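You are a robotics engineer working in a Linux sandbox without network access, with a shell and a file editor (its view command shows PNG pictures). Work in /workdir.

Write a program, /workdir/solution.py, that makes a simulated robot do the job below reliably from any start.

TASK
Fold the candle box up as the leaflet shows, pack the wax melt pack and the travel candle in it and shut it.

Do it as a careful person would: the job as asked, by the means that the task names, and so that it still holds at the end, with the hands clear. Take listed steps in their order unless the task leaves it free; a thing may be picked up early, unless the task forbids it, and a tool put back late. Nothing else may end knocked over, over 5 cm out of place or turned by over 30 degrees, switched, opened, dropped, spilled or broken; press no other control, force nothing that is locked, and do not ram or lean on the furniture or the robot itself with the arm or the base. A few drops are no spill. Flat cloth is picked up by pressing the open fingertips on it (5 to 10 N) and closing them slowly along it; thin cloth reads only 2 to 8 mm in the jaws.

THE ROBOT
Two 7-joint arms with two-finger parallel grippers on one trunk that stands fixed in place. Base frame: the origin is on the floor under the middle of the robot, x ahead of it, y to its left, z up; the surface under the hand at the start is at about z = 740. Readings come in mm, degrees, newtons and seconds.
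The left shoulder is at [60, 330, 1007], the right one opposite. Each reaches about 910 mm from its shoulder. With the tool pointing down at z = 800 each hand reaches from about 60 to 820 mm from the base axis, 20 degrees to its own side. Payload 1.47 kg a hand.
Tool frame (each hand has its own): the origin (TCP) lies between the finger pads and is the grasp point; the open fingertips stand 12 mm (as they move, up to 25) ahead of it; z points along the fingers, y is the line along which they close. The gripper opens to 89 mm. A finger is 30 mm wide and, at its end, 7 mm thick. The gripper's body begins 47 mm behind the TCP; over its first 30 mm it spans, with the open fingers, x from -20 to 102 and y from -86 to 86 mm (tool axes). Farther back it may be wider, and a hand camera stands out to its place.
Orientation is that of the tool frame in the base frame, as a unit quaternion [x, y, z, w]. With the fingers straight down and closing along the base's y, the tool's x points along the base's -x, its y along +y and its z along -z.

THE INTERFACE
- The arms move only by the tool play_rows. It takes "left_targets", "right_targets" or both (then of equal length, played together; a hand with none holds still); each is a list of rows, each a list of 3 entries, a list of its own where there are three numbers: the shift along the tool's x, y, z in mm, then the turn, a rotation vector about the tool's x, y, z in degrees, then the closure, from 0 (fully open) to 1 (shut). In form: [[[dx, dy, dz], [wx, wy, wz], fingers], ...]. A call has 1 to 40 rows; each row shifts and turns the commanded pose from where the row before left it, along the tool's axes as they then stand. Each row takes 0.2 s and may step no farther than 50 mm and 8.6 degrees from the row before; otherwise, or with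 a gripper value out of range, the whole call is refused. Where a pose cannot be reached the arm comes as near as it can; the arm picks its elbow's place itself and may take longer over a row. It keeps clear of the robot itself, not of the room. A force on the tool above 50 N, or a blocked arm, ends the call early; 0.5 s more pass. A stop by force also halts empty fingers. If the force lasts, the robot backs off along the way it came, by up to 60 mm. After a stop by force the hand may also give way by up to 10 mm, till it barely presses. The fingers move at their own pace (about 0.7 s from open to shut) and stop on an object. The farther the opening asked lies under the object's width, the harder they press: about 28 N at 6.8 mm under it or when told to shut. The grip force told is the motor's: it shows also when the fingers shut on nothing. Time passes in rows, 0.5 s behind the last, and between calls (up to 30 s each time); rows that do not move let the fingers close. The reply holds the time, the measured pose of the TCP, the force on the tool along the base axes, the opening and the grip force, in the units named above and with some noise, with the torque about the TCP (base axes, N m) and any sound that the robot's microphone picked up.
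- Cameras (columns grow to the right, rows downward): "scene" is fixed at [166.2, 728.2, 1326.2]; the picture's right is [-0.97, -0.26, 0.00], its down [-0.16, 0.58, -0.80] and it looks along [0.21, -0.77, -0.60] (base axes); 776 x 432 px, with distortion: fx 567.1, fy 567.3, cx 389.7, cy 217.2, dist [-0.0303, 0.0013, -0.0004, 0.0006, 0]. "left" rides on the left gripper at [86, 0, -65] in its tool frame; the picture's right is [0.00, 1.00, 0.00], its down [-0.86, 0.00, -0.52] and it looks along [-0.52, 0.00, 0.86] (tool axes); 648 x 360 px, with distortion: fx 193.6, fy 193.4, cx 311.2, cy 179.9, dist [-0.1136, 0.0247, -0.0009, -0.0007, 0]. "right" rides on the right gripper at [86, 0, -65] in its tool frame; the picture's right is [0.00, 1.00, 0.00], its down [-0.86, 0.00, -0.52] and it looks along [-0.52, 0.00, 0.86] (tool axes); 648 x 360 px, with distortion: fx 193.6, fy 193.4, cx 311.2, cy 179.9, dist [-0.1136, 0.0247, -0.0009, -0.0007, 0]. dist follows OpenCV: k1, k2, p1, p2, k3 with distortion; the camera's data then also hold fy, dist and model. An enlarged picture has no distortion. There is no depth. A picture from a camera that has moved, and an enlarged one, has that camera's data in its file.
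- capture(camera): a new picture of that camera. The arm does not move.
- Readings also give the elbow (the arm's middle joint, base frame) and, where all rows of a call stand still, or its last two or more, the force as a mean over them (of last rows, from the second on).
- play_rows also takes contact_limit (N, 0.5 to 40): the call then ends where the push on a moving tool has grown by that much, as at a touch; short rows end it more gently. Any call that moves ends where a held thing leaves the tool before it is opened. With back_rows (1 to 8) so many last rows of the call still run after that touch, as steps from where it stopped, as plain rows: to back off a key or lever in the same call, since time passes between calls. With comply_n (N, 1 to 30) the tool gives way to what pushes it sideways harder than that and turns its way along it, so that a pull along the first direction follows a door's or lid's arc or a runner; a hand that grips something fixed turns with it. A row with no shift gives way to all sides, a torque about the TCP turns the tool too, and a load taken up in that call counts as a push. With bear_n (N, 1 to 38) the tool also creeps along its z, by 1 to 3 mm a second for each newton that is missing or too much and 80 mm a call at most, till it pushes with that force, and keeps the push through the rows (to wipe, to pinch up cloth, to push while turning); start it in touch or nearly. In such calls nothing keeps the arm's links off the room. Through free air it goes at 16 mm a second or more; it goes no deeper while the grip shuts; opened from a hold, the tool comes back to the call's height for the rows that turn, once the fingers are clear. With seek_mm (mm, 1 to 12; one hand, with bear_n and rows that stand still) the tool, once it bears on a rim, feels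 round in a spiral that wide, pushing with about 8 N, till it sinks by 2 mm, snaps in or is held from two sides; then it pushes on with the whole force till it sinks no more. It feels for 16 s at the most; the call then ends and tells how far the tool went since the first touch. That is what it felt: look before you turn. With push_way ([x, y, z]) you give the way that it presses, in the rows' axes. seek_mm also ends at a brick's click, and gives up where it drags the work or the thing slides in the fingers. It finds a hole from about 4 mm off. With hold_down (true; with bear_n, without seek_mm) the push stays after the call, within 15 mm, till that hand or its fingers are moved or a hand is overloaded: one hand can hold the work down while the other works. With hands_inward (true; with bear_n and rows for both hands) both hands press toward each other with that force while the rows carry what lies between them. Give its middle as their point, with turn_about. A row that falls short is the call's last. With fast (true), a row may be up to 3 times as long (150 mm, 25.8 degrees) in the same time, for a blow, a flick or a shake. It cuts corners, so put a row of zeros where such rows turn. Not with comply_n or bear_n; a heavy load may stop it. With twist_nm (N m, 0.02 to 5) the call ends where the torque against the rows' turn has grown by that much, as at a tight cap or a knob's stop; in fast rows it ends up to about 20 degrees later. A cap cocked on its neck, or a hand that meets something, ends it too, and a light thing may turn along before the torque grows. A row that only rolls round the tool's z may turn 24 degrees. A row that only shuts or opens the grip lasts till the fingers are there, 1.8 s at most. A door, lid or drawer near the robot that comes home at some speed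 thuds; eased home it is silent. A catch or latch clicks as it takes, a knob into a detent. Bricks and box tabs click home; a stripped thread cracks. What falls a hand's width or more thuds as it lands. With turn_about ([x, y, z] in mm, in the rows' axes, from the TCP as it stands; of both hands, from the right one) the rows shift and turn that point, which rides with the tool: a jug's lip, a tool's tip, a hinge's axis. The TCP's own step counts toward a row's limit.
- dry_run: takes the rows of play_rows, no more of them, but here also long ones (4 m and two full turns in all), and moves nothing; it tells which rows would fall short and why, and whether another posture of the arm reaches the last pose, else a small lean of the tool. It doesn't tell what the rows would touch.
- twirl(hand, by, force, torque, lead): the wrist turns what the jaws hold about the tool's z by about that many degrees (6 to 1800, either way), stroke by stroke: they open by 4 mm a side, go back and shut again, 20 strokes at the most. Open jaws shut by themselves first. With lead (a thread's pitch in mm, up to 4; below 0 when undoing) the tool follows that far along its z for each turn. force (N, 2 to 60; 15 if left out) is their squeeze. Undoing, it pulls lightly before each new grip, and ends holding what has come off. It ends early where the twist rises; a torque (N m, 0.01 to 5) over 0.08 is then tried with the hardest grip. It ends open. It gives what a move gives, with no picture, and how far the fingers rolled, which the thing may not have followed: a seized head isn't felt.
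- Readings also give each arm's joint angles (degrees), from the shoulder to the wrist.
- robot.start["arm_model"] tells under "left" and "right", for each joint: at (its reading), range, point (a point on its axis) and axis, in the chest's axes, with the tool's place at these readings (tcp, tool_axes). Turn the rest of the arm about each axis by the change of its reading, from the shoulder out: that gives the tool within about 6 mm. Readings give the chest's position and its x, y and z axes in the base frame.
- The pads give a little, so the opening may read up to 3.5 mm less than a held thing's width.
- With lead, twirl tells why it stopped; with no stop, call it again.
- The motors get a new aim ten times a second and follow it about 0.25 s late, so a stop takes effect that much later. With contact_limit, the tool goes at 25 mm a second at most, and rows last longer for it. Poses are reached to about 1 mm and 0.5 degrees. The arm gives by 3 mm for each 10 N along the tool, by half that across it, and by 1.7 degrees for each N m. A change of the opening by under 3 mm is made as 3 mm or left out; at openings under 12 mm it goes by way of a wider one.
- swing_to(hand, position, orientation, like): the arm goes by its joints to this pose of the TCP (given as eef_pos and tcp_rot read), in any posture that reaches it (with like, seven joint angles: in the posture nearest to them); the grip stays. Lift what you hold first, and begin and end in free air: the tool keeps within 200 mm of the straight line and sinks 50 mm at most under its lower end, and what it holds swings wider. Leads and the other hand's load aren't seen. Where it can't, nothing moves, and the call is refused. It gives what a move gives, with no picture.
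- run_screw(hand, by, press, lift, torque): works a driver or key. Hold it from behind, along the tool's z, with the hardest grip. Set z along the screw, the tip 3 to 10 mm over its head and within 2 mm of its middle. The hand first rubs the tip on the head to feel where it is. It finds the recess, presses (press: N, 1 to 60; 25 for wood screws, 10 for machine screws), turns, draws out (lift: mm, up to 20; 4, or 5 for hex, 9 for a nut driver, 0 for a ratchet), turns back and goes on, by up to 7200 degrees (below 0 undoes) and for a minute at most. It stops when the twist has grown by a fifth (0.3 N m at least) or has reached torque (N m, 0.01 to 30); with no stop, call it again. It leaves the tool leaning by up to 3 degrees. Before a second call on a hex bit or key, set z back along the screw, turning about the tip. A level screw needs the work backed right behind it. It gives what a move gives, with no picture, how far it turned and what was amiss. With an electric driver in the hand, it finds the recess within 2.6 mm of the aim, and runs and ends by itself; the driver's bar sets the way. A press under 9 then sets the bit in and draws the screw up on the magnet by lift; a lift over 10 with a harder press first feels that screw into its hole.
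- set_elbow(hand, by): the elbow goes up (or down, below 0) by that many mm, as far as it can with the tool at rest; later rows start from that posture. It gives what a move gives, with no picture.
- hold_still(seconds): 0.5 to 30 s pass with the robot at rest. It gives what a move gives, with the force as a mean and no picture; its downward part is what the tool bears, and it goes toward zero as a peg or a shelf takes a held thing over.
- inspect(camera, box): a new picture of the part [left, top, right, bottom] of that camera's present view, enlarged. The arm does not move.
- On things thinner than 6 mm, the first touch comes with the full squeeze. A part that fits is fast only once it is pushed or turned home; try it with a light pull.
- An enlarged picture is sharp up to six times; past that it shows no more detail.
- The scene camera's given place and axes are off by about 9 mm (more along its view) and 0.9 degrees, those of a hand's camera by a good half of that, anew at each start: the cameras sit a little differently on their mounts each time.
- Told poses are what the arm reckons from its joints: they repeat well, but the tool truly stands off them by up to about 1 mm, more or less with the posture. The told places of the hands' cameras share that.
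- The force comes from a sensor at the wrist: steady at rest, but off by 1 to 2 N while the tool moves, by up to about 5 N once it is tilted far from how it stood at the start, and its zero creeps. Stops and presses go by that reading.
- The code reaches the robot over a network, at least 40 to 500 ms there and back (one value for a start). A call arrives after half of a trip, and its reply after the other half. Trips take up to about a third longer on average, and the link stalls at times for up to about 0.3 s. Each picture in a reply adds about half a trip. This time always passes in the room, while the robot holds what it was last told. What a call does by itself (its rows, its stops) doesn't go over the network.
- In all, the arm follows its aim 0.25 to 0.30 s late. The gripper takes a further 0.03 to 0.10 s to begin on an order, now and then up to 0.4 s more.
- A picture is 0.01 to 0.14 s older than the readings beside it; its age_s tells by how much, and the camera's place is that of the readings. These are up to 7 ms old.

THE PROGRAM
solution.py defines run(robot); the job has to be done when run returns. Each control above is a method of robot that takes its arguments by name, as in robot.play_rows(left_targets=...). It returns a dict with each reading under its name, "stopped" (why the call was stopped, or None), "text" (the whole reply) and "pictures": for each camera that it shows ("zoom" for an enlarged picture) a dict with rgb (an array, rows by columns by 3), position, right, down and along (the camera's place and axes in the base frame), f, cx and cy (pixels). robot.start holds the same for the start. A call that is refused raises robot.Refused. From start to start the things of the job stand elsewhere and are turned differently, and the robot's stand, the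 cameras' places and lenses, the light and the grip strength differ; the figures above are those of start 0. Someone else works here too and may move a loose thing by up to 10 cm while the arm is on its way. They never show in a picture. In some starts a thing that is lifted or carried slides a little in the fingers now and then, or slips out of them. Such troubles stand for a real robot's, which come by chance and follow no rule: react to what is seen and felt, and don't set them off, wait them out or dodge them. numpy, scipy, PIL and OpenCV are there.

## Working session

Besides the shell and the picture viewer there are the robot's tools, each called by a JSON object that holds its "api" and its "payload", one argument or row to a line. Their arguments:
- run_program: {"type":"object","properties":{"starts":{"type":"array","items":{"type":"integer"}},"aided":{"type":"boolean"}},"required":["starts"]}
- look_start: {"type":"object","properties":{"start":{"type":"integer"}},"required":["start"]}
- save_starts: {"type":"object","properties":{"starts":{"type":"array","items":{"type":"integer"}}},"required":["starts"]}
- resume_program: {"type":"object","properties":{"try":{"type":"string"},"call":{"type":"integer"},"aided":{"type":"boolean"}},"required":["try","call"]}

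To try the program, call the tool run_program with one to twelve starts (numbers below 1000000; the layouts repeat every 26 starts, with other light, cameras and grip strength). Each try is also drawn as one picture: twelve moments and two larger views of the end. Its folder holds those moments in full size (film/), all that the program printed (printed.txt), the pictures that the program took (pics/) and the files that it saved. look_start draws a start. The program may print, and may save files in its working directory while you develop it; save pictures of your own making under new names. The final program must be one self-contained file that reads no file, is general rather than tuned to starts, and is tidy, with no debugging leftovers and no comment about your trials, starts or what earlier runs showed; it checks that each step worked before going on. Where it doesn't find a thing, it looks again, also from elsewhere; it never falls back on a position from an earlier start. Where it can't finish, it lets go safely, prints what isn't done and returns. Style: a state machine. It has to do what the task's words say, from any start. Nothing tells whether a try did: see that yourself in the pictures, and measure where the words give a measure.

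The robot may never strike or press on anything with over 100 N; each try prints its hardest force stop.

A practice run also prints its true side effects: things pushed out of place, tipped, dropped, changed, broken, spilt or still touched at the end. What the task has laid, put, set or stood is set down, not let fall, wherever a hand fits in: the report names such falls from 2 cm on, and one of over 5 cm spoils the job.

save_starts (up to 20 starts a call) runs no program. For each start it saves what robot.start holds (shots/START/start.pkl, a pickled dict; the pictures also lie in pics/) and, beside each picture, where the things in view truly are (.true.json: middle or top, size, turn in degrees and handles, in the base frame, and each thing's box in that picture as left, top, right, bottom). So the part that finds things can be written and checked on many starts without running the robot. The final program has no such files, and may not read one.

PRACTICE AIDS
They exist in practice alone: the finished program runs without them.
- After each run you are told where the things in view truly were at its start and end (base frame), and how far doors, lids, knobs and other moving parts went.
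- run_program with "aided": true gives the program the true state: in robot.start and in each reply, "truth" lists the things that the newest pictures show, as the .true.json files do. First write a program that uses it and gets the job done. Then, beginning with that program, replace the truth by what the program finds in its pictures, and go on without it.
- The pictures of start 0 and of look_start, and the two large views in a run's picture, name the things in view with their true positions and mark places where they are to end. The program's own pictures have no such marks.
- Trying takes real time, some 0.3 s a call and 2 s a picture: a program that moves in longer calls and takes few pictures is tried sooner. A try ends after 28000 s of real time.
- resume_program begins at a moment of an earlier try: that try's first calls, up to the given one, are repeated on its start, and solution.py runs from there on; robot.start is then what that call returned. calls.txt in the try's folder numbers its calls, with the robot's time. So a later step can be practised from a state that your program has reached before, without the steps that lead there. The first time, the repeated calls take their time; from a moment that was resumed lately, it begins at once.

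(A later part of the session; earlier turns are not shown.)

```bash
cd /workdir; cat src/p2_vision.py
```

```text
# ---------------------------------------------------------------------------- the things' shapes

HALF = 1.3                      # half the card's thickness; hinges lie this high
FLOOR_X, FLOOR_Y = 69.0, 64.0   # hinge lines round the floor
EAR_Y = 60.7
SIDE, WALL, WALL_TOP = 39.5, 39.0, 7.0
LID_X, LID, FLAP = 64.4, 118.0, 30.0
FRONT_MIDDLE = -60.5            # middle of the doubled front wall

Panel = namedtuple("Panel", "name parent hinge outward outline")


def symmetric(*half):
    return [*half, *((-x, y) for x, y in reversed(half))]


def box_panels():
    """The flat blank's convex panels, parents first; each folds upward about its hinge."""
    panels = [
        Panel("floor", None, None, None, symmetric((69, -64), (69, 64))),
        Panel("front", "floor", (0, -64), -Y, symmetric((70.5, -103), (70.5, -64))),
        Panel("top", "front", (0, -103), -Y, symmetric((66, -110), (66, -103))),
        Panel("inner", "top", (0, -110), -Y, symmetric((63, -148), (66, -110))),
        Panel("back", "floor", (0, 64), Y, symmetric((70.5, 64), (70.5, 103))),
        Panel("lid", "back", (0, 103), Y, symmetric((64.4, 103), (64.4, 221))),
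        Panel("flap", "lid", (0, 221), Y, symmetric((58.5, 221), (58.5, 236), (47.5, 251)))]
    wing = [(0, 6), (5, 8), (12, 12), (19, 20), (26, 30), (31, 40), (31, 98), (0, 109)]
    for side, s in (("near", 1), ("far", -1)):
        def flipped(*points):
            return [(s * x, y) for x, y in points]
        panels += [
            Panel(side, "floor", (s * 69, 0), s * X,
                  flipped((69, -60.7), (108.5, -60.7), (108.5, 60.7), (69, 60.7))),
            Panel(side + " front ear", side, (0, -60.7), -Y,
                  flipped((71.5, -60.7), (71.5, -111), (96.5, -111), (106.5, -92), (106.5, -60.7))),
            Panel(side + " back ear", side, (0, 60.7), Y,
                  flipped((71.5, 60.7), (71.5, 107), (97.5, 107), (106.5, 89), (106.5, 60.7))),
            Panel(side + " wing", "lid", (s * 64.4, 0), s * X,
                  flipped(*((64.4 + depth, 103 + along) for depth, along in wing))),
            Panel(side + " tab", "inner", None, None,
                  flipped((19.5, -148), (19.5, -151.3), (56, -151.3), (56, -148)))]
    return panels


def prism(outline, height):
    return np.array([(x, y, z) for z in (0, height) for x, y in outline], float)


PANELS = box_panels()
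SLABS = [prism(panel.outline, 2 * HALF) for panel in PANELS]
HINGES = [panel.name for panel in PANELS if panel.hinge is not None]


def box_axes(box):
    """The box frame's axes; they are left-handed when the lid lies to the robot's left."""
    return turn(UP, box["yaw"]) * (box["mirror"], 1, 1)


def box_solids(box):
    """The panels' corners in the base frame.

    box holds x, y, yaw, mirror, each hinge's angle, how far the floor has risen about the near
    side's hinge, and its pitch about the blank's front end.
    """
    spin, shift = box_axes(box), vec(box["x"], box["y"], TABLE)
    for pivot, tilt in ((-150 * Y, turn(X, box["pitch"])), (vec(FLOOR_X, 0, HALF), turn(Y, box["rise"]))):
        spin, shift = spin @ tilt, shift + spin @ (pivot - tilt @ pivot)
    placed, solids = {None: (spin, shift)}, []
    for panel, slab in zip(PANELS, SLABS):
        spin, shift = placed[panel.parent]
        if panel.hinge is not None:
            angle = box[panel.name] + box["rise"] * (panel.name == "near")
            hinge = vec(*panel.hinge, HALF)
            fold = turn((panel.outward[1], -panel.outward[0], 0), angle)
            spin, shift = spin @ fold, shift + spin @ (hinge - fold @ hinge)
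        placed[panel.name] = spin, shift
        solids.append(slab @ spin.T + shift)
    return solids


def rings(*sizes):
    """Level circles, each given by its radius and height."""
    return np.array([(radius * cosd(angle), radius * sind(angle), height)
                     for radius, height in sizes for angle in range(0, 360, 20)])


# label: the part of the top that is not of the item's colour; route: how it is carried over the
# box frame to its slot, which is the last point; camera: where the hand's camera points there.
Item = namedtuple("Item", "name colour shape label width route camera")
WAX = Item("wax melt pack", "mint", prism(symmetric((25, -46), (25, 46)), 24), None, 50,
           [(-170, 90), (-135, 5), (-24, 5)], -90)
CANDLE = Item("travel candle", "copper", rings((25, 0), (27, 23), (25.5, 28)), rings((23, 28)), 54,
              [(-150, -110), (33, -110), (33, 5)], 180)


def wall_form(front, top, inner, sides, ears):
    return {"front": front, "top": top, "inner": inner, "near": sides, "far": sides,
            "near front ear": ears, "far front ear": ears}


def lid_form(back, lid, wings, flap):
    return {"back": back, "lid": lid, "near wing": wings, "far wing": wings, "flap": flap}


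# How the front wall may be found while it is being folded, and the lid while it is being shut.
WALL_FLAT, WALL_RAISED = wall_form(2, 0, 0, 76, 83), wall_form(48, 5, 5, 76, 83)
WALL_CURLED, WALL_LOCKED = wall_form(52, 34, 69, 76, 83), wall_form(89, 84, 96, 88, 90)
SPRUNG_OPEN, WINGS_IN = lid_form(50, 35, 55, 54), lid_form(90, 70, 86, 54)
FLAP_OUTSIDE, FLAP_IN = lid_form(87, 81, 86, 52), lid_form(87, 89, 86, 89)


# ---------------------------------------------------------------------------- seeing

CANVAS = (820, 440)
CELL = 4.0
PLAN = np.stack(np.meshgrid(np.arange(100, 820, CELL), np.arange(-560, 640, CELL), [TABLE],
                            indexing="ij"), -1)[:, :, 0]


class Camera:
    """A hand camera: its lens, the table's colour in it and how it truly sits on its mount."""

    def __init__(self, picture):
        self.focal, self.centre = picture["f"], (vec(*CANVAS) - 1) / 2
        lens = np.array([[picture["f"], 0, picture["cx"]],
                         [0, picture.get("fy", picture["f"]), picture["cy"]], [0, 0, 1]])
        ideal = np.array([[self.focal, 0, self.centre[0]], [0, self.focal, self.centre[1]], [0, 0, 1]])
        self.maps = cv2.initUndistortRectifyMap(lens, np.array(picture.get("dist", np.zeros(5))), None,
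                                                ideal, CANVAS, cv2.CV_32FC1)
        self.error = np.zeros(6)
        self.white = None


class View:
    """A picture without distortion, its colours told apart relative to the table's."""

    def __init__(self, camera, picture, solids):
        self.camera = camera
        self.position = np.array(picture["position"], float)
        self.axes = np.array([picture[key] for key in ("right", "down", "along")], float)
        raw = np.asarray(picture["rgb"], np.float32)
        rgb = cv2.remap(cv2.GaussianBlur(raw, (0, 0), 0.7), *camera.maps, cv2.INTER_LINEAR)
        inside = cv2.remap(np.ones(raw.shape[:2], np.float32), *camera.maps, cv2.INTER_LINEAR) > 0.99
        in_front = [solid for solid in solids if self.local(solid)[:, 2].min() > 10]
        self.seen = inside & (self.draw(in_front) == 0)
        if camera.white is None:
            table = self.sample(rgb * self.seen[..., None], PLAN[55:115, 75:225]).reshape(-1, 3)
            pale = table.min(axis=1)
            camera.white = np.median(table[pale >= np.percentile(pale[pale > 0], 60)], axis=0) + 2
        self.rgb = (rgb + 2) / camera.white
        red, self.light, blue = np.log(self.rgb).transpose(2, 0, 1)
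        ruddy, warm = red - self.light, self.light - blue
        brown = ruddy > 0.07 - 0.028 * self.light
        self.card = self.seen & brown & (warm < 0.55) & (ruddy < 0.32) & (self.light > -1.9)
        self.bare = self.seen & ~brown & (self.light > -1.3)
        self.cloth = (warm > 0.5) | (ruddy < -0.13)
        green = cv2.GaussianBlur(ruddy, (0, 0), 1.0)
        off_cloth = cv2.blur(np.float32(green < -0.11), (11, 11)) < 0.25
        self.colours = {"mint": (green < -0.038) & off_cloth & (self.light > -0.9),
                        "copper": (ruddy > 0.11) & (ruddy > 0.85 * warm + 0.02) & (self.light > -1.8)}

    def local(self, points):
        local = (points - self.position) @ self.axes.T
        error = self.camera.error
        return local @ cv2.Rodrigues(np.radians(error[3:]))[0].T + error[:3]

    def project(self, points):
        local = self.local(points)
        return local[..., :2] / np.maximum(local[..., 2:], 10) * self.camera.focal + self.camera.centre

    def sample(self, image, points):
        return self.lookup(image, self.project(points))

    @staticmethod
    def lookup(image, pixels):
        return cv2.remap(image.astype(np.float32, copy=False), pixels.astype(np.float32), None,
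                         cv2.INTER_LINEAR)

    def draw(self, solids):
        """The mask that convex solids cover."""
        mask = np.zeros(CANVAS[::-1], np.uint8)
        for solid in solids:
            corners = np.round(np.clip(self.project(solid), -4000, 4000) * 8).astype(np.int32)
            cv2.fillConvexPoly(mask, cv2.convexHull(corners), 1, shift=3)
        return mask

    def outline(self, solids):
        """Points on the solids' common silhouette: two corners, the share between, the normal.

        The normal is the unit of later measures: a pixel long, or a millimetre where that is more.
        """
        rows, first = [], 0
        for solid in solids:
            pixels, depths = self.project(solid), self.local(solid)[:, 2]
            if depths.min() > 15:
                hull = cv2.convexHull(pixels.astype(np.float32), returnPoints=False).ravel()
                for a, b in zip(hull, np.roll(hull, -1)):
                    edge = pixels[b] - pixels[a]
                    length = np.linalg.norm(edge)
                    count = int(min(length, np.linalg.norm(solid[b] - solid[a])) / 3)
                    for share in (np.arange(count) + 0.5) / max(count, 1):
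                        unit = max(1, self.camera.focal * ((1 - share) / depths[a] + share / depths[b]))
                        rows.append((first + a, first + b, share, *(unit / length * vec(edge[1], -edge[0]))))
            first += len(solid)
        rows = np.array(rows).reshape(-1, 5)
        if len(rows):
            beyond = self.trace(np.vstack(solids), rows) + 2 * rows[:, 3:]
            rows = rows[self.lookup(self.draw(solids), beyond[None])[0] < 0.2]
        return rows

    def trace(self, corners, rows):
        pixels = self.project(corners)
        a, b = pixels[rows[:, 0].astype(int)], pixels[rows[:, 1].astype(int)]
        return a + rows[:, 2:3] * (b - a)

    def edges(self, pixels, normals, span):
        """How far along each normal the card ends (nan if it doesn't), and where that can be told."""
        reach = np.arange(-span, span + 0.1, 0.5)
        lines = pixels[:, None] + reach[:, None] * normals[:, None]
        card, bare = self.lookup(self.card, lines), self.lookup(self.bare, lines)
        drop = cv2.blur(card[:, :-1] * bare[:, 1:], (3, 1))
        middle = reach[np.argmax(drop * (1 - 0.01 * np.abs(reach[1:])), axis=1)] + 0.25
        close = pixels[:, None] + (middle[:, None] + np.arange(-3, 3.1, 0.5))[..., None] * normals[:, None]
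        tint = self.lookup(self.rgb[..., 0] - self.rgb[..., 1], close)
        inner, outer = tint[:, :2].mean(axis=1), tint[:, -2:].mean(axis=1)
        share = np.clip((tint - outer[:, None]) / np.maximum(inner - outer, 1e-3)[:, None], 0, 1)
        offset = middle - 3.25 + 0.5 * share.sum(axis=1)
        clean = ((drop.max(axis=1) > 0.1) & (inner - outer > 0.012)
                 & (self.lookup(self.bare, close[:, -3:]).min(axis=1) > 0.5))
        telling = (card + bare)[:, np.abs(reach) <= 3].min(axis=1) > 0.5
        return np.where(clean, offset, np.nan), telling


def climb(score, guess, steps, rounds):
    """Pattern search over the entries named in steps, halving them after each round."""
    best, top = dict(guess), score(guess)
    for scale in 0.5 ** np.arange(rounds):
        for _ in range(6):
            before = top
            for key, sign in product(steps, (1, -1)):
                trial = {**best, key: best[key] + sign * scale * steps[key]}
                value = score(trial)
                if value > top:
                    best, top = trial, value
            if top == before:
                break
    return best, top


def find_blank(views):
    """The flat blank's rough x, y and yaw anywhere on the table, and how well it matches."""
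    evidence = sum(view.sample(view.card.astype(int) - view.bare, PLAN) for view in views) / len(views)
    evidence = np.pad(evidence, 70).astype(np.float32)
    best = (-np.inf, 0, 0, 0)
    for yaw in range(0, 360, 4):
        shape = np.zeros((141, 141), np.uint8)
        for slab in SLABS:
            corners = (slab @ turn(UP, yaw).T)[:, 1::-1] / CELL + 70
            cv2.fillConvexPoly(shape, cv2.convexHull(np.round(corners * 8).astype(np.int32)), 1, shift=3)
        template = 2.0 * shape - cv2.dilate(shape, np.ones((9, 9), np.uint8))
        match = cv2.matchTemplate(evidence, template.astype(np.float32), cv2.TM_CCORR)
        cell = np.unravel_index(match.argmax(), match.shape)
        best = max(best, (match[cell] / np.abs(template).sum(), *PLAN[cell][:2], yaw))
    return best


def match_box(views, box, steps):
    """Coarse fit: lays the box over as much card and as little bare table as it can."""
    evidence = [view.card.astype(np.float32) - view.bare for view in views]

    def score(trial):
        solids = box_solids(trial)
        return sum(cv2.mean(image * view.draw(solids))[0] for view, image in zip(views, evidence))
    return climb(score, box, steps, 4)[0]


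Fit = namedtuple("Fit", "box agreement doubt")


def fit_box(views, box, spread, cameras=(), spans=(9, 6, 4, 3, 3)):
    """Fine fit of the box's silhouette to the card's edges.

    spread gives the entries that may change, each with its prior deviation. The mounts of the
    cameras named are fitted along with them. The result tells the share of each view's
    silhouette that lies on an edge, and each entry's remaining deviation.
    """
    keys, prior, box = list(spread), box, dict(box)
    deviation = np.r_[[spread[key] for key in keys], np.tile([5, 5, 5, 0.6, 0.6, 0.6], len(cameras))]
    for span in spans:
        solids = box_solids(box)
        corners = np.vstack(solids)
        nudged = [np.vstack(box_solids({**box, key: box[key] + 0.1})) for key in keys]
        normal_matrix = np.diag(deviation ** -2.0)
        pull = np.concatenate([[prior[key] - box[key] for key in keys],
                               *(-camera.error for camera in cameras)]) / deviation ** 2
        agreement = []
        for view in views:
            rows = view.outline(solids)
            if len(rows) < 10:
                continue
            pixels, normals = view.trace(corners, rows), rows[:, 3:]
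            moved = [view.trace(other, rows) for other in nudged]
            for camera, i in product(cameras, range(6)):
                camera.error[i] += 0.1
                moved.append(view.trace(corners, rows))
                camera.error[i] -= 0.1
            slopes = (((np.array(moved) - pixels) * normals).sum(axis=2) / (normals ** 2).sum(axis=1)).T / 0.1
            offsets, telling = view.edges(pixels, normals, span)
            found = np.isfinite(offsets)
            offsets = np.where(found, offsets, 0)
            weights = found / (1 + (offsets / (span / 3.5)) ** 2) ** 2 / 1.5 ** 2
            normal_matrix += slopes.T @ (slopes * weights[:, None])
            pull += slopes.T @ (weights * offsets)
            agreement.append(((found & telling & (np.abs(offsets) < 1.8)).sum(), telling.sum()))
        covariance = np.linalg.inv(normal_matrix)
        change = covariance @ pull
        for key, value in zip(keys, change):
            box[key] += value
        for camera, value in zip(cameras, change[len(keys):].reshape(-1, 6)):
            camera.error += value
    return Fit(box, np.array(agreement).reshape(-1, 2), dict(zip(keys, np.sqrt(np.diag(covariance)))))


def placed(shape, place):
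    return shape @ turn(UP, place["yaw"]).T + (place["x"], place["y"], place["z"])


def find_item(item, views, region, base=TABLE):
    """The item's x, y and yaw within a region of the plan, or None if it isn't to be seen there."""
    masks = [view.colours[item.colour] & view.seen for view in views]
    known = [mask | (view.seen & (view.light > -1.1)) for view, mask in zip(views, masks)]
    halfway = PLAN + UP * (base - TABLE + item.shape[:, 2].mean())
    plan = sum(view.sample(mask, halfway) for view, mask in zip(views, masks))
    density = (cv2.GaussianBlur(plan, (0, 0), 5) - cv2.GaussianBlur(plan, (0, 0), 12)) * region

    def overlap(place):
        both = either = 0
        solid = placed(item.shape, place)
        for view, coloured, telling in zip(views, masks, known):
            inner = view.draw([solid]) > 0
            outer = view.draw([1.8 * solid - 0.8 * solid.mean(axis=0)]) > 0
            if item.label is not None:
                inner &= view.draw([placed(item.label, place)]) == 0
            both += np.count_nonzero(inner & coloured)
            either += np.count_nonzero((inner & telling) | (outer & coloured))
        return both / (either + 30)

    if item is CANDLE:
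        steps, offsets = {"x": 6, "y": 6}, list(product(range(-27, 28, 9), range(-27, 28, 9), [0]))
    else:
        steps, offsets = {"x": 12, "y": 12, "yaw": 12}, list(product([0], [0], range(0, 180, 20)))
    best, top = None, 0.45
    for _ in range(6):
        cell = np.unravel_index(density.argmax(), density.shape)
        if density[cell] < 0.02:
            break
        cv2.circle(density, (int(cell[1]), int(cell[0])), 15, 0, cv2.FILLED)
        x, y, _ = PLAN[cell]
        seeds = [{"x": x + dx, "y": y + dy, "z": base, "yaw": yaw} for dx, dy, yaw in offsets]
        place, value = climb(overlap, max(seeds, key=overlap), steps, 5)
        if value > top:
            best, top = place, value
    return best


def cloth_plan(views):
    """The cells of the plan that most views show under cloth."""
    votes = sum(view.sample(view.cloth & view.seen, PLAN) for view in views)
    voters = sum(view.sample(view.seen & (view.light > -1.3), PLAN) for view in views)
    return votes > 0.6 * voters + 0.1


def work_area(views, box):
    """The x of the table's front edge, and the y of the cloths on both sides of the blank."""
    middle = np.abs(PLAN[0, :, 1] - box["y"]) < 250
    steps = 0
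    for view in views:
        light = view.sample(view.light, PLAN)
        seen = cv2.erode(view.sample(view.seen & ~view.card, PLAN), np.ones((5, 5))) > 0.99
        steps = steps + (np.clip(light[2:] - light[:-2], -0.3, 0.3) * (seen[2:] & seen[:-2]))[:, middle]
    ahead = PLAN[1:-1, 0, 0]
    edge = ahead[np.argmax(steps.sum(axis=1) * (ahead < box["x"]))]
    band = (PLAN[:, 0, 0] > edge + 20) & (PLAN[:, 0, 0] < edge + 220)
    taken = PLAN[0, cloth_plan(views)[band].sum(axis=0) >= 4, 1]
    right = max(taken[taken < box["y"] - 100], default=box["y"] - 320)
    left = min(taken[taken > box["y"] + 100], default=box["y"] + 320)
    return edge, right, left


def find_snag(views, box):
    """Where to pinch a cloth that lies on the blank's end; None if the blank is free."""
    card = np.zeros(PLAN.shape[:2], np.uint8)
    for solid in box_solids(box):
        cells = np.round((solid - PLAN[0, 0])[:, 1::-1] / CELL).astype(np.int32)
        cv2.fillConvexPoly(card, cv2.convexHull(cells), 1)
    cloth = np.uint8(cloth_plan(views))
    solid = CELL * cv2.distanceTransform(cloth, cv2.DIST_L2, 5) >= 12
    distance = CELL * (cv2.distanceTransform(1 - card, cv2.DIST_L2, 5) - cv2.distanceTransform(card, cv2.DIST_L2, 5))
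    if not solid.any() or distance[solid].min() > 18:
        return None
    return PLAN[solid & (distance < distance[solid].min() + 5)].mean(axis=0)
```

```bash
cd /workdir; sed -n 1,430p src/p3_job.py
```

```text
# ---------------------------------------------------------------------------- the workbench

class Bench(Body):
    """The hands at the box: keeps track of it and turns box-frame places into waypoints."""

    def __init__(self, robot):
        super().__init__(robot)
        self.cameras = {}
        self.box = dict.fromkeys([*HINGES, "rise", "pitch"], 0.0)
        self.front, self.rear = self.hands
        self.items = {}
        self.edge = self.cloths = self.region = self.snag = None

    def to_base(self, point):
        return vec(self.box["x"], self.box["y"], TABLE) + box_axes(self.box) @ point

    def to_box(self, point):
        return box_axes(self.box).T @ (point - self.to_base((0, 0, 0)))

    def along(self, *direction):
        return box_axes(self.box) @ direction

    def way(self, point, axes, width, offset=None):
        """The waypoint that has a point of the tool (else its tip's middle) at a point of the box."""
        offset = (0, 0, tip_depth(width)) if offset is None else offset
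        return Way(self.to_base(point - axes @ offset),
                   box_axes(self.box) @ axes * (1, self.box["mirror"], 1), closure(width))

    def pad_way(self, point, axes, width, side, x=0.0):
        """Likewise for the tip of the pad that lies toward one side."""
        return self.way(point, axes, width, (x, np.sign(axes[:, 1] @ side) * width / 2, tip_depth(width)))

    def pivoted(self, way, point, axis, angle):
        """A waypoint turned about a line of the box frame."""
        axes, centre = box_axes(self.box), self.to_base(point)
        spin = axes @ turn(axis, angle) @ axes.T
        return Way(centre + spin @ (way.position - centre), spin @ way.axes, way.closure)

    def tip(self, hand, x=0.0):
        return self.to_box(hand.position + hand.axes @ (x, 0, tip_depth(hand.width)))

    def push(self, hand):
        """The force that the hand exerts, in the box frame."""
        return -box_axes(self.box).T @ hand.force

    def view(self, hand, picture):
        if hand not in self.cameras:
            self.cameras[hand] = Camera(picture)
        return View(self.cameras[hand], picture, self.left.solids() + self.right.solids())

    def look(self, *hands):
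        return [self.view(hand, self.call("capture", camera=hand.name)["pictures"][hand.name])
                for hand in hands or self.hands]

    def step_back(self):
        """Lifts the hands that are in free air, for another view."""
        for hand in self.hands:
            if hand.position[2] > TABLE + 85:
                with suppress(Failed):
                    self.move(hand, hand.shifted(50 * UP))

    def locate(self, *forms, **loose):
        """Measures the box's place and the hinges named, which may be off by the degrees given.

        Of the forms given, it takes the one that matches best.
        """
        guesses = [{**self.box, **form} for form in forms] or [self.box]
        folded = [key for key in HINGES if any(guess[key] > 3 for guess in guesses)]
        spread = {"x": 12, "y": 12, "yaw": 6, "pitch": 0.3, "rise": 0.5, **dict.fromkeys(folded, 2.5), **loose}
        steps = {"x": 32, "y": 32, "yaw": 12, **{key: off for key, off in loose.items() if off > 5}}
        for _ in range(3):
            views = self.look()
            fit, guess = max(((fit_box(views, start, spread), guess) for guess in guesses
                              for start in (guess, match_box(views, guess, steps))),
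                             key=lambda pair: np.divide(*pair[0].agreement.sum(axis=0) + (0, 30)))
            self.last = fit
            matched, telling = fit.agreement.sum(axis=0)
            if matched > 0.6 * telling and max(fit.doubt[key] for key in ("x", "y", "yaw")) < 1:
                self.box = {**guess, **{key: fit.box[key] for key in ("x", "y", "yaw", *loose)}}
                return views
            self.step_back()
        raise Failed("the box was not to be made out")

    def end_of(self, hand):
        """The sign of Y on the side from which a hand comes."""
        return -1 if hand is self.front else 1

    def side_hands(self, y):
        """The hands for the near and the far side of a box at this y; the far one has less far to reach."""
        return self.hands[::-1] if y > 0 else self.hands

    def clear_stretch(self):
        """A y at which a finger has room beside the far edge."""
        things = [self.to_box(corner)[:2] for item, place in self.items.values()
                  for corner in placed(item.shape, place)]

        def room(y):
            return min([40] + [np.linalg.norm(thing - (-122, y)) for thing in things]) - abs(y - 5) / 20
        return max(range(-40, 46, 5), key=room)

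    def work_place(self, best, nearest_edge, half_width):
        """Where to work on the box: between the cloths, at the best x that edge and items allow."""
        mirror = self.box["mirror"]
        nearest_item = min((placed(item.shape, place)[:, 0].min() for item, place in self.items.values()),
                           default=self.edge + 250)
        span = np.add(self.cloths, (275, -225) if mirror > 0 else (222, -302))
        return {"x": max(self.edge + nearest_edge, min(best, nearest_item - half_width - 10)),
                "y": np.clip(0, *sorted(span)), "yaw": 90.0 + 90 * mirror}

    def hold(self, hand, point, axes, force, height=2 * HALF):
        """Keeps a point pressed down with the shut fingers, and looks whether it is the right one."""
        self.move(hand, *(self.way((*point, height + z), axes, 0) for z in (55, 20, 9, 4)))
        self.bear(hand, force, -UP, stay=True)
        self.require(self.push(hand)[2] < -force / 2, "the holding hand found nothing to press on")
        self.locate()
        self.require(np.linalg.norm(self.tip(hand)[:2] - point) < 12, "the box has moved")

    def stand_on(self, hand, force, sideways):
        """Keeps a hand pressed down, its arm eased till it pushes sideways only as much as given."""
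        self.bear(hand, force, -UP, stay=True)
        for _ in range(4):
            excess = self.push(hand)[:2] - sideways
            if np.linalg.norm(excess) < 1.5:
                break
            self.bear(hand, force, -UP, 1.0, stay=True, shift=self.along(*-excess / 1.2, 0))

    def pinch(self, hand, way, thickness=2 * HALF):
        """Shuts the fingers and makes sure of what is between them."""
        self.move(hand, way._replace(closure=1.0))
        self.check_pinch(hand, thickness)

    def check_pinch(self, hand, thickness=2 * HALF):
        self.require(thickness - 1.5 < hand.width < thickness + 2,
                     f"the {hand.name} hand's fingers are {hand.width:.1f} mm apart, not {thickness:.1f}")

    def feel(self, hand, way_at, depth, direction, force, stiffness):
        """Goes deeper or back along a line till the hand pushes with about this force."""
        idle = self.push(hand) @ direction
        for _ in range(6):
            self.move(hand, *[way_at(depth)] * 2, step=4)
            missing = force - (self.push(hand) @ direction - idle)
            if abs(missing) < 1.2:
                return depth
            depth += np.clip(missing / stiffness, -4, 4)
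        raise Failed("the finger did not find its touch")

    def let_go(self):
        """Sets down what is held, opens the fingers and takes both hands away, upward."""
        for hand in self.hands:
            hand.aim_where_it_is()
            try:
                if hand.width > 40 and closure(hand.width) < hand.aim.closure - 0.02:
                    self.move(hand, hand.shifted(-70 * UP), contact_limit=3, step=4)
                if hand.position[2] < TABLE + 200:
                    width = min(hand.width + 12, OPEN) if hand.width > 1 else 0
                    self.move(hand, *[hand.shifted(width=width)] * 3)
                    self.move(hand, hand.shifted(-45 * hand.axes[:, 2]), step=12)
                self.rise(180, hand)
            except Failed as trouble:
                print(f"The {hand.name} hand could not draw back fully: {trouble}.")


def lid_frame(back, lid=0.0):
    """The lid's hinge, the direction along the lid and its inner face's normal."""
    angle = back + lid
    return (vec(0, FLOOR_Y + WALL * cosd(back), HALF + WALL * sind(back)),
            vec(0, cosd(angle), sind(angle)), vec(0, -sind(angle), cosd(angle)))


def lid_point(back, lid, x, along, inward):
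    hinge, direction, normal = lid_frame(back, lid)
    return hinge + x * X + along * direction + inward * normal


# ---------------------------------------------------------------------------- the job

class Job(Bench):
    """The states: each is a method that returns the name of the next one."""

    TRIES = 4
    AFTER_TROUBLE = {"fold_front_wall": "check_front_wall", "tuck_wings": "check_lid",
                     "raise_lid": "check_lid", "tuck_flap": "check_lid", "press_lid": "check_lid"}

    def run(self, state="survey"):
        tries = Counter()
        while state != "done":
            tries[state] += 1
            if tries[state] > self.TRIES * (3 if state.startswith("check") else 1):
                print(f"Not done: {state.replace('_', ' ')} and the steps after it.")
                return
            try:
                if state != "survey":
                    Rehearsal(self).plan(state)
                state = getattr(self, state)()
            except Failed as trouble:
                print(f"{state}: {trouble}.")
                self.let_go()
                state = self.AFTER_TROUBLE.get(state, state)
        print("The box is folded, packed and shut.")

    # -- finding things

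    def survey(self):
        """Finds the blank and the items, and from the blank's views how the cameras sit."""
        pictures = self.readings.get("pictures") or {}
        at_start = all(hand.name in pictures for hand in self.hands)
        sights = [[self.view(hand, pictures[hand.name]) for hand in self.hands] if at_start else self.look()]
        for swivel in (175, 270, 175, 90, 175, 270):
            match, x, y, _ = find_blank(sights[-1])
            self.spread_hands(*((x, y) if match > 0.4 else (440, 60)), swivel)
            sights = sights[-2:] + [self.look()]
            if len(sights) == 3 and swivel == 270 and self.calibrate(sum(sights, [])):
                break
        else:
            raise Failed("the blank was not found")
        views = sum(sights, [])
        mirror = self.box["mirror"] = 1 if cosd(self.box["yaw"]) < 0 else -1
        self.front, self.rear = self.hands[::mirror]
        self.edge, right, left = work_area(views, self.box)
        self.cloths, self.snag = (right, left), find_snag(views, self.box)
        self.right.chain.elbow_room = 510 - (left + right) / 2
        x, y = PLAN[..., 0], PLAN[..., 1]
        self.region = (x > self.edge) & (x < self.edge + 400) & (y > right - 80) & (y < left + 100)
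        for item in (WAX, CANDLE):
            place = find_item(item, views, self.region)
            if place:
                self.items[item.name] = item, place
        return "crease_near_side"

    def spread_hands(self, x, y, swivel):
        """Poses both hands over a spot, their cameras turned so far from the robot by way of inboard."""
        ahead, apart, height = {90: (0, 190, 260), 175: (45, 165, 220), 270: (0, 120, 160)}[swivel]
        self.approach({hand: Way(vec(max(x, 420) + ahead, min(y, 90) + side * apart, TABLE + height),
                                 tool(180 + side * swivel), 0.0)
                       for hand, side in zip(self.hands, (1, -1))})

    def calibrate(self, views):
        """Fits the blank and both cameras' mounts to views of it; tells whether they all agree."""
        cameras = list(self.cameras.values())
        for camera in cameras:
            camera.error[:] = 0
        match, x, y, yaw = find_blank(views)
        guess = {**self.box, "x": x, "y": y, "yaw": yaw, "mirror": 1}
        fit = fit_box(views, guess, {"x": 20, "y": 20, "yaw": 6}, cameras, (14, 12, 9, 6, 4, 3, 3))
        self.box = fit.box
        return match > 0.3 and len(fit.agreement) > 4 and all(a > 0.6 * b for a, b in fit.agreement)

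    # -- leaflet, step 2: the sides

    def crease_near_side(self):
        """Holds the near side flat and lifts the rest, so that the side then stands off the table."""
        holder, hand = self.side_hands(self.box["y"])
        y, camera = self.clear_stretch(), 90 * self.end_of(hand)
        holding, axes = tool(camera, 12, -camera / 2), tool(camera, 4, 180)
        self.approach({holder: self.way((88, y, 110), holding, 0), hand: self.way((-85, y, 110), axes, 70)})
        self.locate(near=8)
        self.hold(holder, (88, y), holding, 25)
        self.box.update(rise=max(self.box["near"], 0), near=0.0)
        for _ in range(3):
            self.lift_far_edge(hand, axes, y)
            self.box["rise"] = 12.0
            self.locate(rise=8)
            if self.box["rise"] > 7:
                self.rise(100, holder)
                self.box.update(near=self.box["rise"], rise=0.0)
                return "fold_near_side"
        self.box.update(near=self.box["rise"], rise=0.0)
        raise Failed("the blank's far edge slid off the finger")

    def lift_far_edge(self, hand, axes, y):
        """Presses a pad against the far edge and takes it along, upward, by friction."""
        length = 2 * FLOOR_X + SIDE

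        def at(radius, height, angle=0.0):
            point = (FLOOR_X - radius * cosd(angle), y, height + radius * sind(angle))
            return self.pad_way(point, axes, 70, -X)
        low = max(self.box["rise"] - 1.0, 0) if self.box["rise"] > 2 else 0
        self.move(hand, *(at(length + 8, z, low) for z in (45, 15, 6, 6)))
        height = 0 if low else -self.feel(hand, lambda depth: at(length + 8, -depth), -1, -UP, 2.5, 3.3)
        radius = length - self.feel(hand, lambda depth: at(length - depth, height, low), 4, X, 7.5, 1.3)
        self.move(hand, *(at(radius, height, angle) for angle in np.linspace(low, 36, 12)))
        self.wait(1.5)
        self.move(hand, *(at(radius, height, angle) for angle in (32, 28, 24, 20)),
                  at(length + 18, height, 20), self.way((-90, y, 135), axes, 70))

    def fold_near_side(self):
        hand, holder = self.side_hands(self.box["y"])
        self.fold_side("near", 1, hand, holder, 30 * self.end_of(hand))
        return "crease_far_side" if self.snag is None else "free_blank"

    def near_wall(self, end, height, width):
        """A hand astride the near wall, its camera toward one end."""
        lean = 90 - self.box["near"] - 2
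        point = vec(FLOOR_X, -10 * end, HALF) + height * vec(sind(lean), 0, cosd(lean))
        return self.way(point, tool(90 * end, lean, 0), width)

    def free_blank(self):
        """Pinches the cloth in which the blank's end lies, and draws the blank out by its near wall."""
        left, right = self.hands
        end = self.end_of(left)
        x, y, _ = self.to_box(self.snag)
        wall = partial(self.near_wall, -end)

        def over_cloth(height, width):
            return self.way((x, y, height), tool(90 * end, 12, 90 * end), width)
        self.approach({left: over_cloth(120, 60), right: wall(100, 30)})
        self.locate()
        self.move(right, *(wall(height, 30) for height in (70, 45, 30, 14)))
        self.pinch(right, right.aim)
        self.move(left, over_cloth(45, 60))
        self.move(left, over_cloth(5, 60), contact_limit=6, step=4)
        height = self.tip(left)[2]
        self.move(left, *(over_cloth(height, width) for width in (50, 40, 30, 20, 10, 0, 0)))
        self.require(left.width > 1, "the cloth is not in the fingers")
        line = (left.aim.position - right.aim.position) * (1, 1, 0)
        line /= np.linalg.norm(line)
        self.move(left, left.shifted(12 * line + 10 * UP), step=4)
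        drawn = 0
        while drawn < 125 and -left.force @ line < 36:
            step = 12 if -left.force @ line < 4 else 5
            drawn += step
            self.move(right, right.shifted(-step * line), step=3)
        tension = -left.force @ line
        if tension > 3:
            self.move(right, right.shifted(40 * line), step=6)
            drawn -= 40
        self.box["x"], self.box["y"] = (self.to_base((0, 0, 0)) - drawn * line)[:2]
        self.move(left, left.shifted(15 * line + 20 * UP), step=6)
        self.play({left: [left.shifted(width=50)] * 4, right: [right.shifted(width=30)] * 4})
        self.rise(130, left, right)
        self.require(tension < 3, "the cloth did not come off the blank")
        return "crease_far_side"

    def crease_far_side(self):
        """Slides the blank by its near wall into free room, then lifts it off the held far side."""
        goal = self.work_place(400, 90, 112)
        hand, holder = self.side_hands(goal["y"])
        end = self.end_of(holder)
        holding, spot, wall = tool(90 * end, 30, 180), (-86, 25 * end), partial(self.near_wall, end)
        self.approach({hand: wall(100, 30), holder: self.way((-70, 110 * end, 130), tool(90 * end, 10, 180), 0)})
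        self.locate()
        self.move(hand, *(wall(height, 30) for height in (70, 45, 30, 17)))
        self.pinch(hand, hand.aim)
        self.box.update(goal)
        self.play({hand: divide(hand.aim, wall(17, 0), 16),
                   holder: divide(holder.aim, self.way((-85, 60 * end, 110), tool(90 * end, 25, 180), 0), 16)})
        self.check_pinch(hand)
        self.locate()
        self.hold(holder, spot, holding, 22)
        grip = hand.aim

        def lifted(*angles):
            return [self.pivoted(grip, (-FLOOR_X, 0, HALF), -Y, angle) for angle in angles]
        self.move(hand, *lifted(*range(4, 39, 2)))
        self.wait(2)
        self.check_pinch(hand)
        self.move(hand, *lifted(*range(34, 13, -4)))
        self.move(holder, self.way((-85, 40 * end, 100), holding, 0))
        self.rise(100, holder)
        self.move(hand, *lifted(10, 6, 3, 0), *[grip._replace(closure=closure(30))] * 2, wall(100, 30))
        self.box["far"] = 15.0
        return "fold_far_side"

    def fold_far_side(self):
        holder, hand = self.side_hands(self.work_place(400, 90, 112)["y"])
        self.fold_side("far", -1, hand, holder, self.clear_stretch())
        return "fold_front_ears"

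    def fold_side(self, name, side, hand, holder, y):
        """Runs a slanted pad under the side's edge and folds it well past upright, as it springs back."""
        outward, slant, width, bite = side * X, 30, 22, 11
        end = self.end_of(hand)
        camera = -90 * side * end
        axes, holding = tool(camera, slant, 90 - 90 * side), tool(camera, 15, 90 + 90 * side)
        ramp = -axes[:, 2]
        lowest = 1 + PAD_THICKNESS * sind(slant)

        def beside(height):
            return self.pad_way((side * (FLOOR_X + SIDE + 7), y, height), axes, width, outward)

        def under(angle):
            across = cosd(angle) * outward + sind(angle) * UP
            edge = (vec(side * FLOOR_X, y, HALF) + SIDE * across
                    + HALF * (sind(angle) * outward - cosd(angle) * UP))
            if angle < 90 - slant:
                return self.pad_way(edge - ramp * min(bite, (edge[2] - lowest) / cosd(slant)), axes, width, outward)
            return self.pad_way(edge - bite * across, axes, width, outward)
        spot = (-side * 32, y - end * 10)
        self.approach({hand: beside(100), holder: self.way((*spot, 100), holding, 0)})
        self.locate(**{name: 8})
        self.hold(holder, spot, holding, 30)
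        self.move(hand, beside(55), beside(20), beside(10), beside(lowest))
        self.move(hand, *map(under, np.linspace(12, 133, 28)), step=5)
        self.wait(9)
        self.move(hand, *map(under, np.linspace(133, 62, 10)))
        self.move(hand, hand.shifted(self.along(*25 * ramp)))
        self.rise(110, hand, holder)
        self.box[name] = 77.0
        self.locate(**{name: 12})
        self.require(self.box[name] > 65, f"the {name} side stands at only {self.box[name]:.0f} degrees")

    # -- leaflet, step 3: the ears

    def fold_front_ears(self):
        self.fold_ears("front", -1, self.front, self.rear)
        return "fold_back_ears"

    def fold_back_ears(self):
        self.fold_ears("back", 1, self.rear, self.front)
        return "fold_front_wall"

    def fold_ears(self, name, end, hand, holder):
        """Pinches each ear from above and turns it about its hinge."""
        holding, spot = tool(-90 * end, 10, -90 * end), (0, -end * 128)

        def ear(side, angle, width, height=20, out=0):
            across = cosd(angle) * end * Y - sind(angle) * side * X
            point = vec(side * (FLOOR_X + out), end * EAR_Y, height) + 32 * across
            return self.way(point, frame(-UP, side * across), width)
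        self.approach({holder: self.way((*spot, 110), holding, 0), hand: ear(1, 0, 30, 110)})
        self.locate()
        self.hold(holder, spot, holding, 18)
        for wall, side in (("near", 1), ("far", -1)):
            if self.box[f"{wall} {name} ear"] > 45:
                continue
            self.move(hand, *(ear(side, 0, 30, height, 6) for height in (90, 55, 40, 28, 20)))
            self.pinch(hand, ear(side, 0, 0))
            self.move(hand, *(ear(side, angle, 0) for angle in np.linspace(0, 142, 20)[1:]))
```

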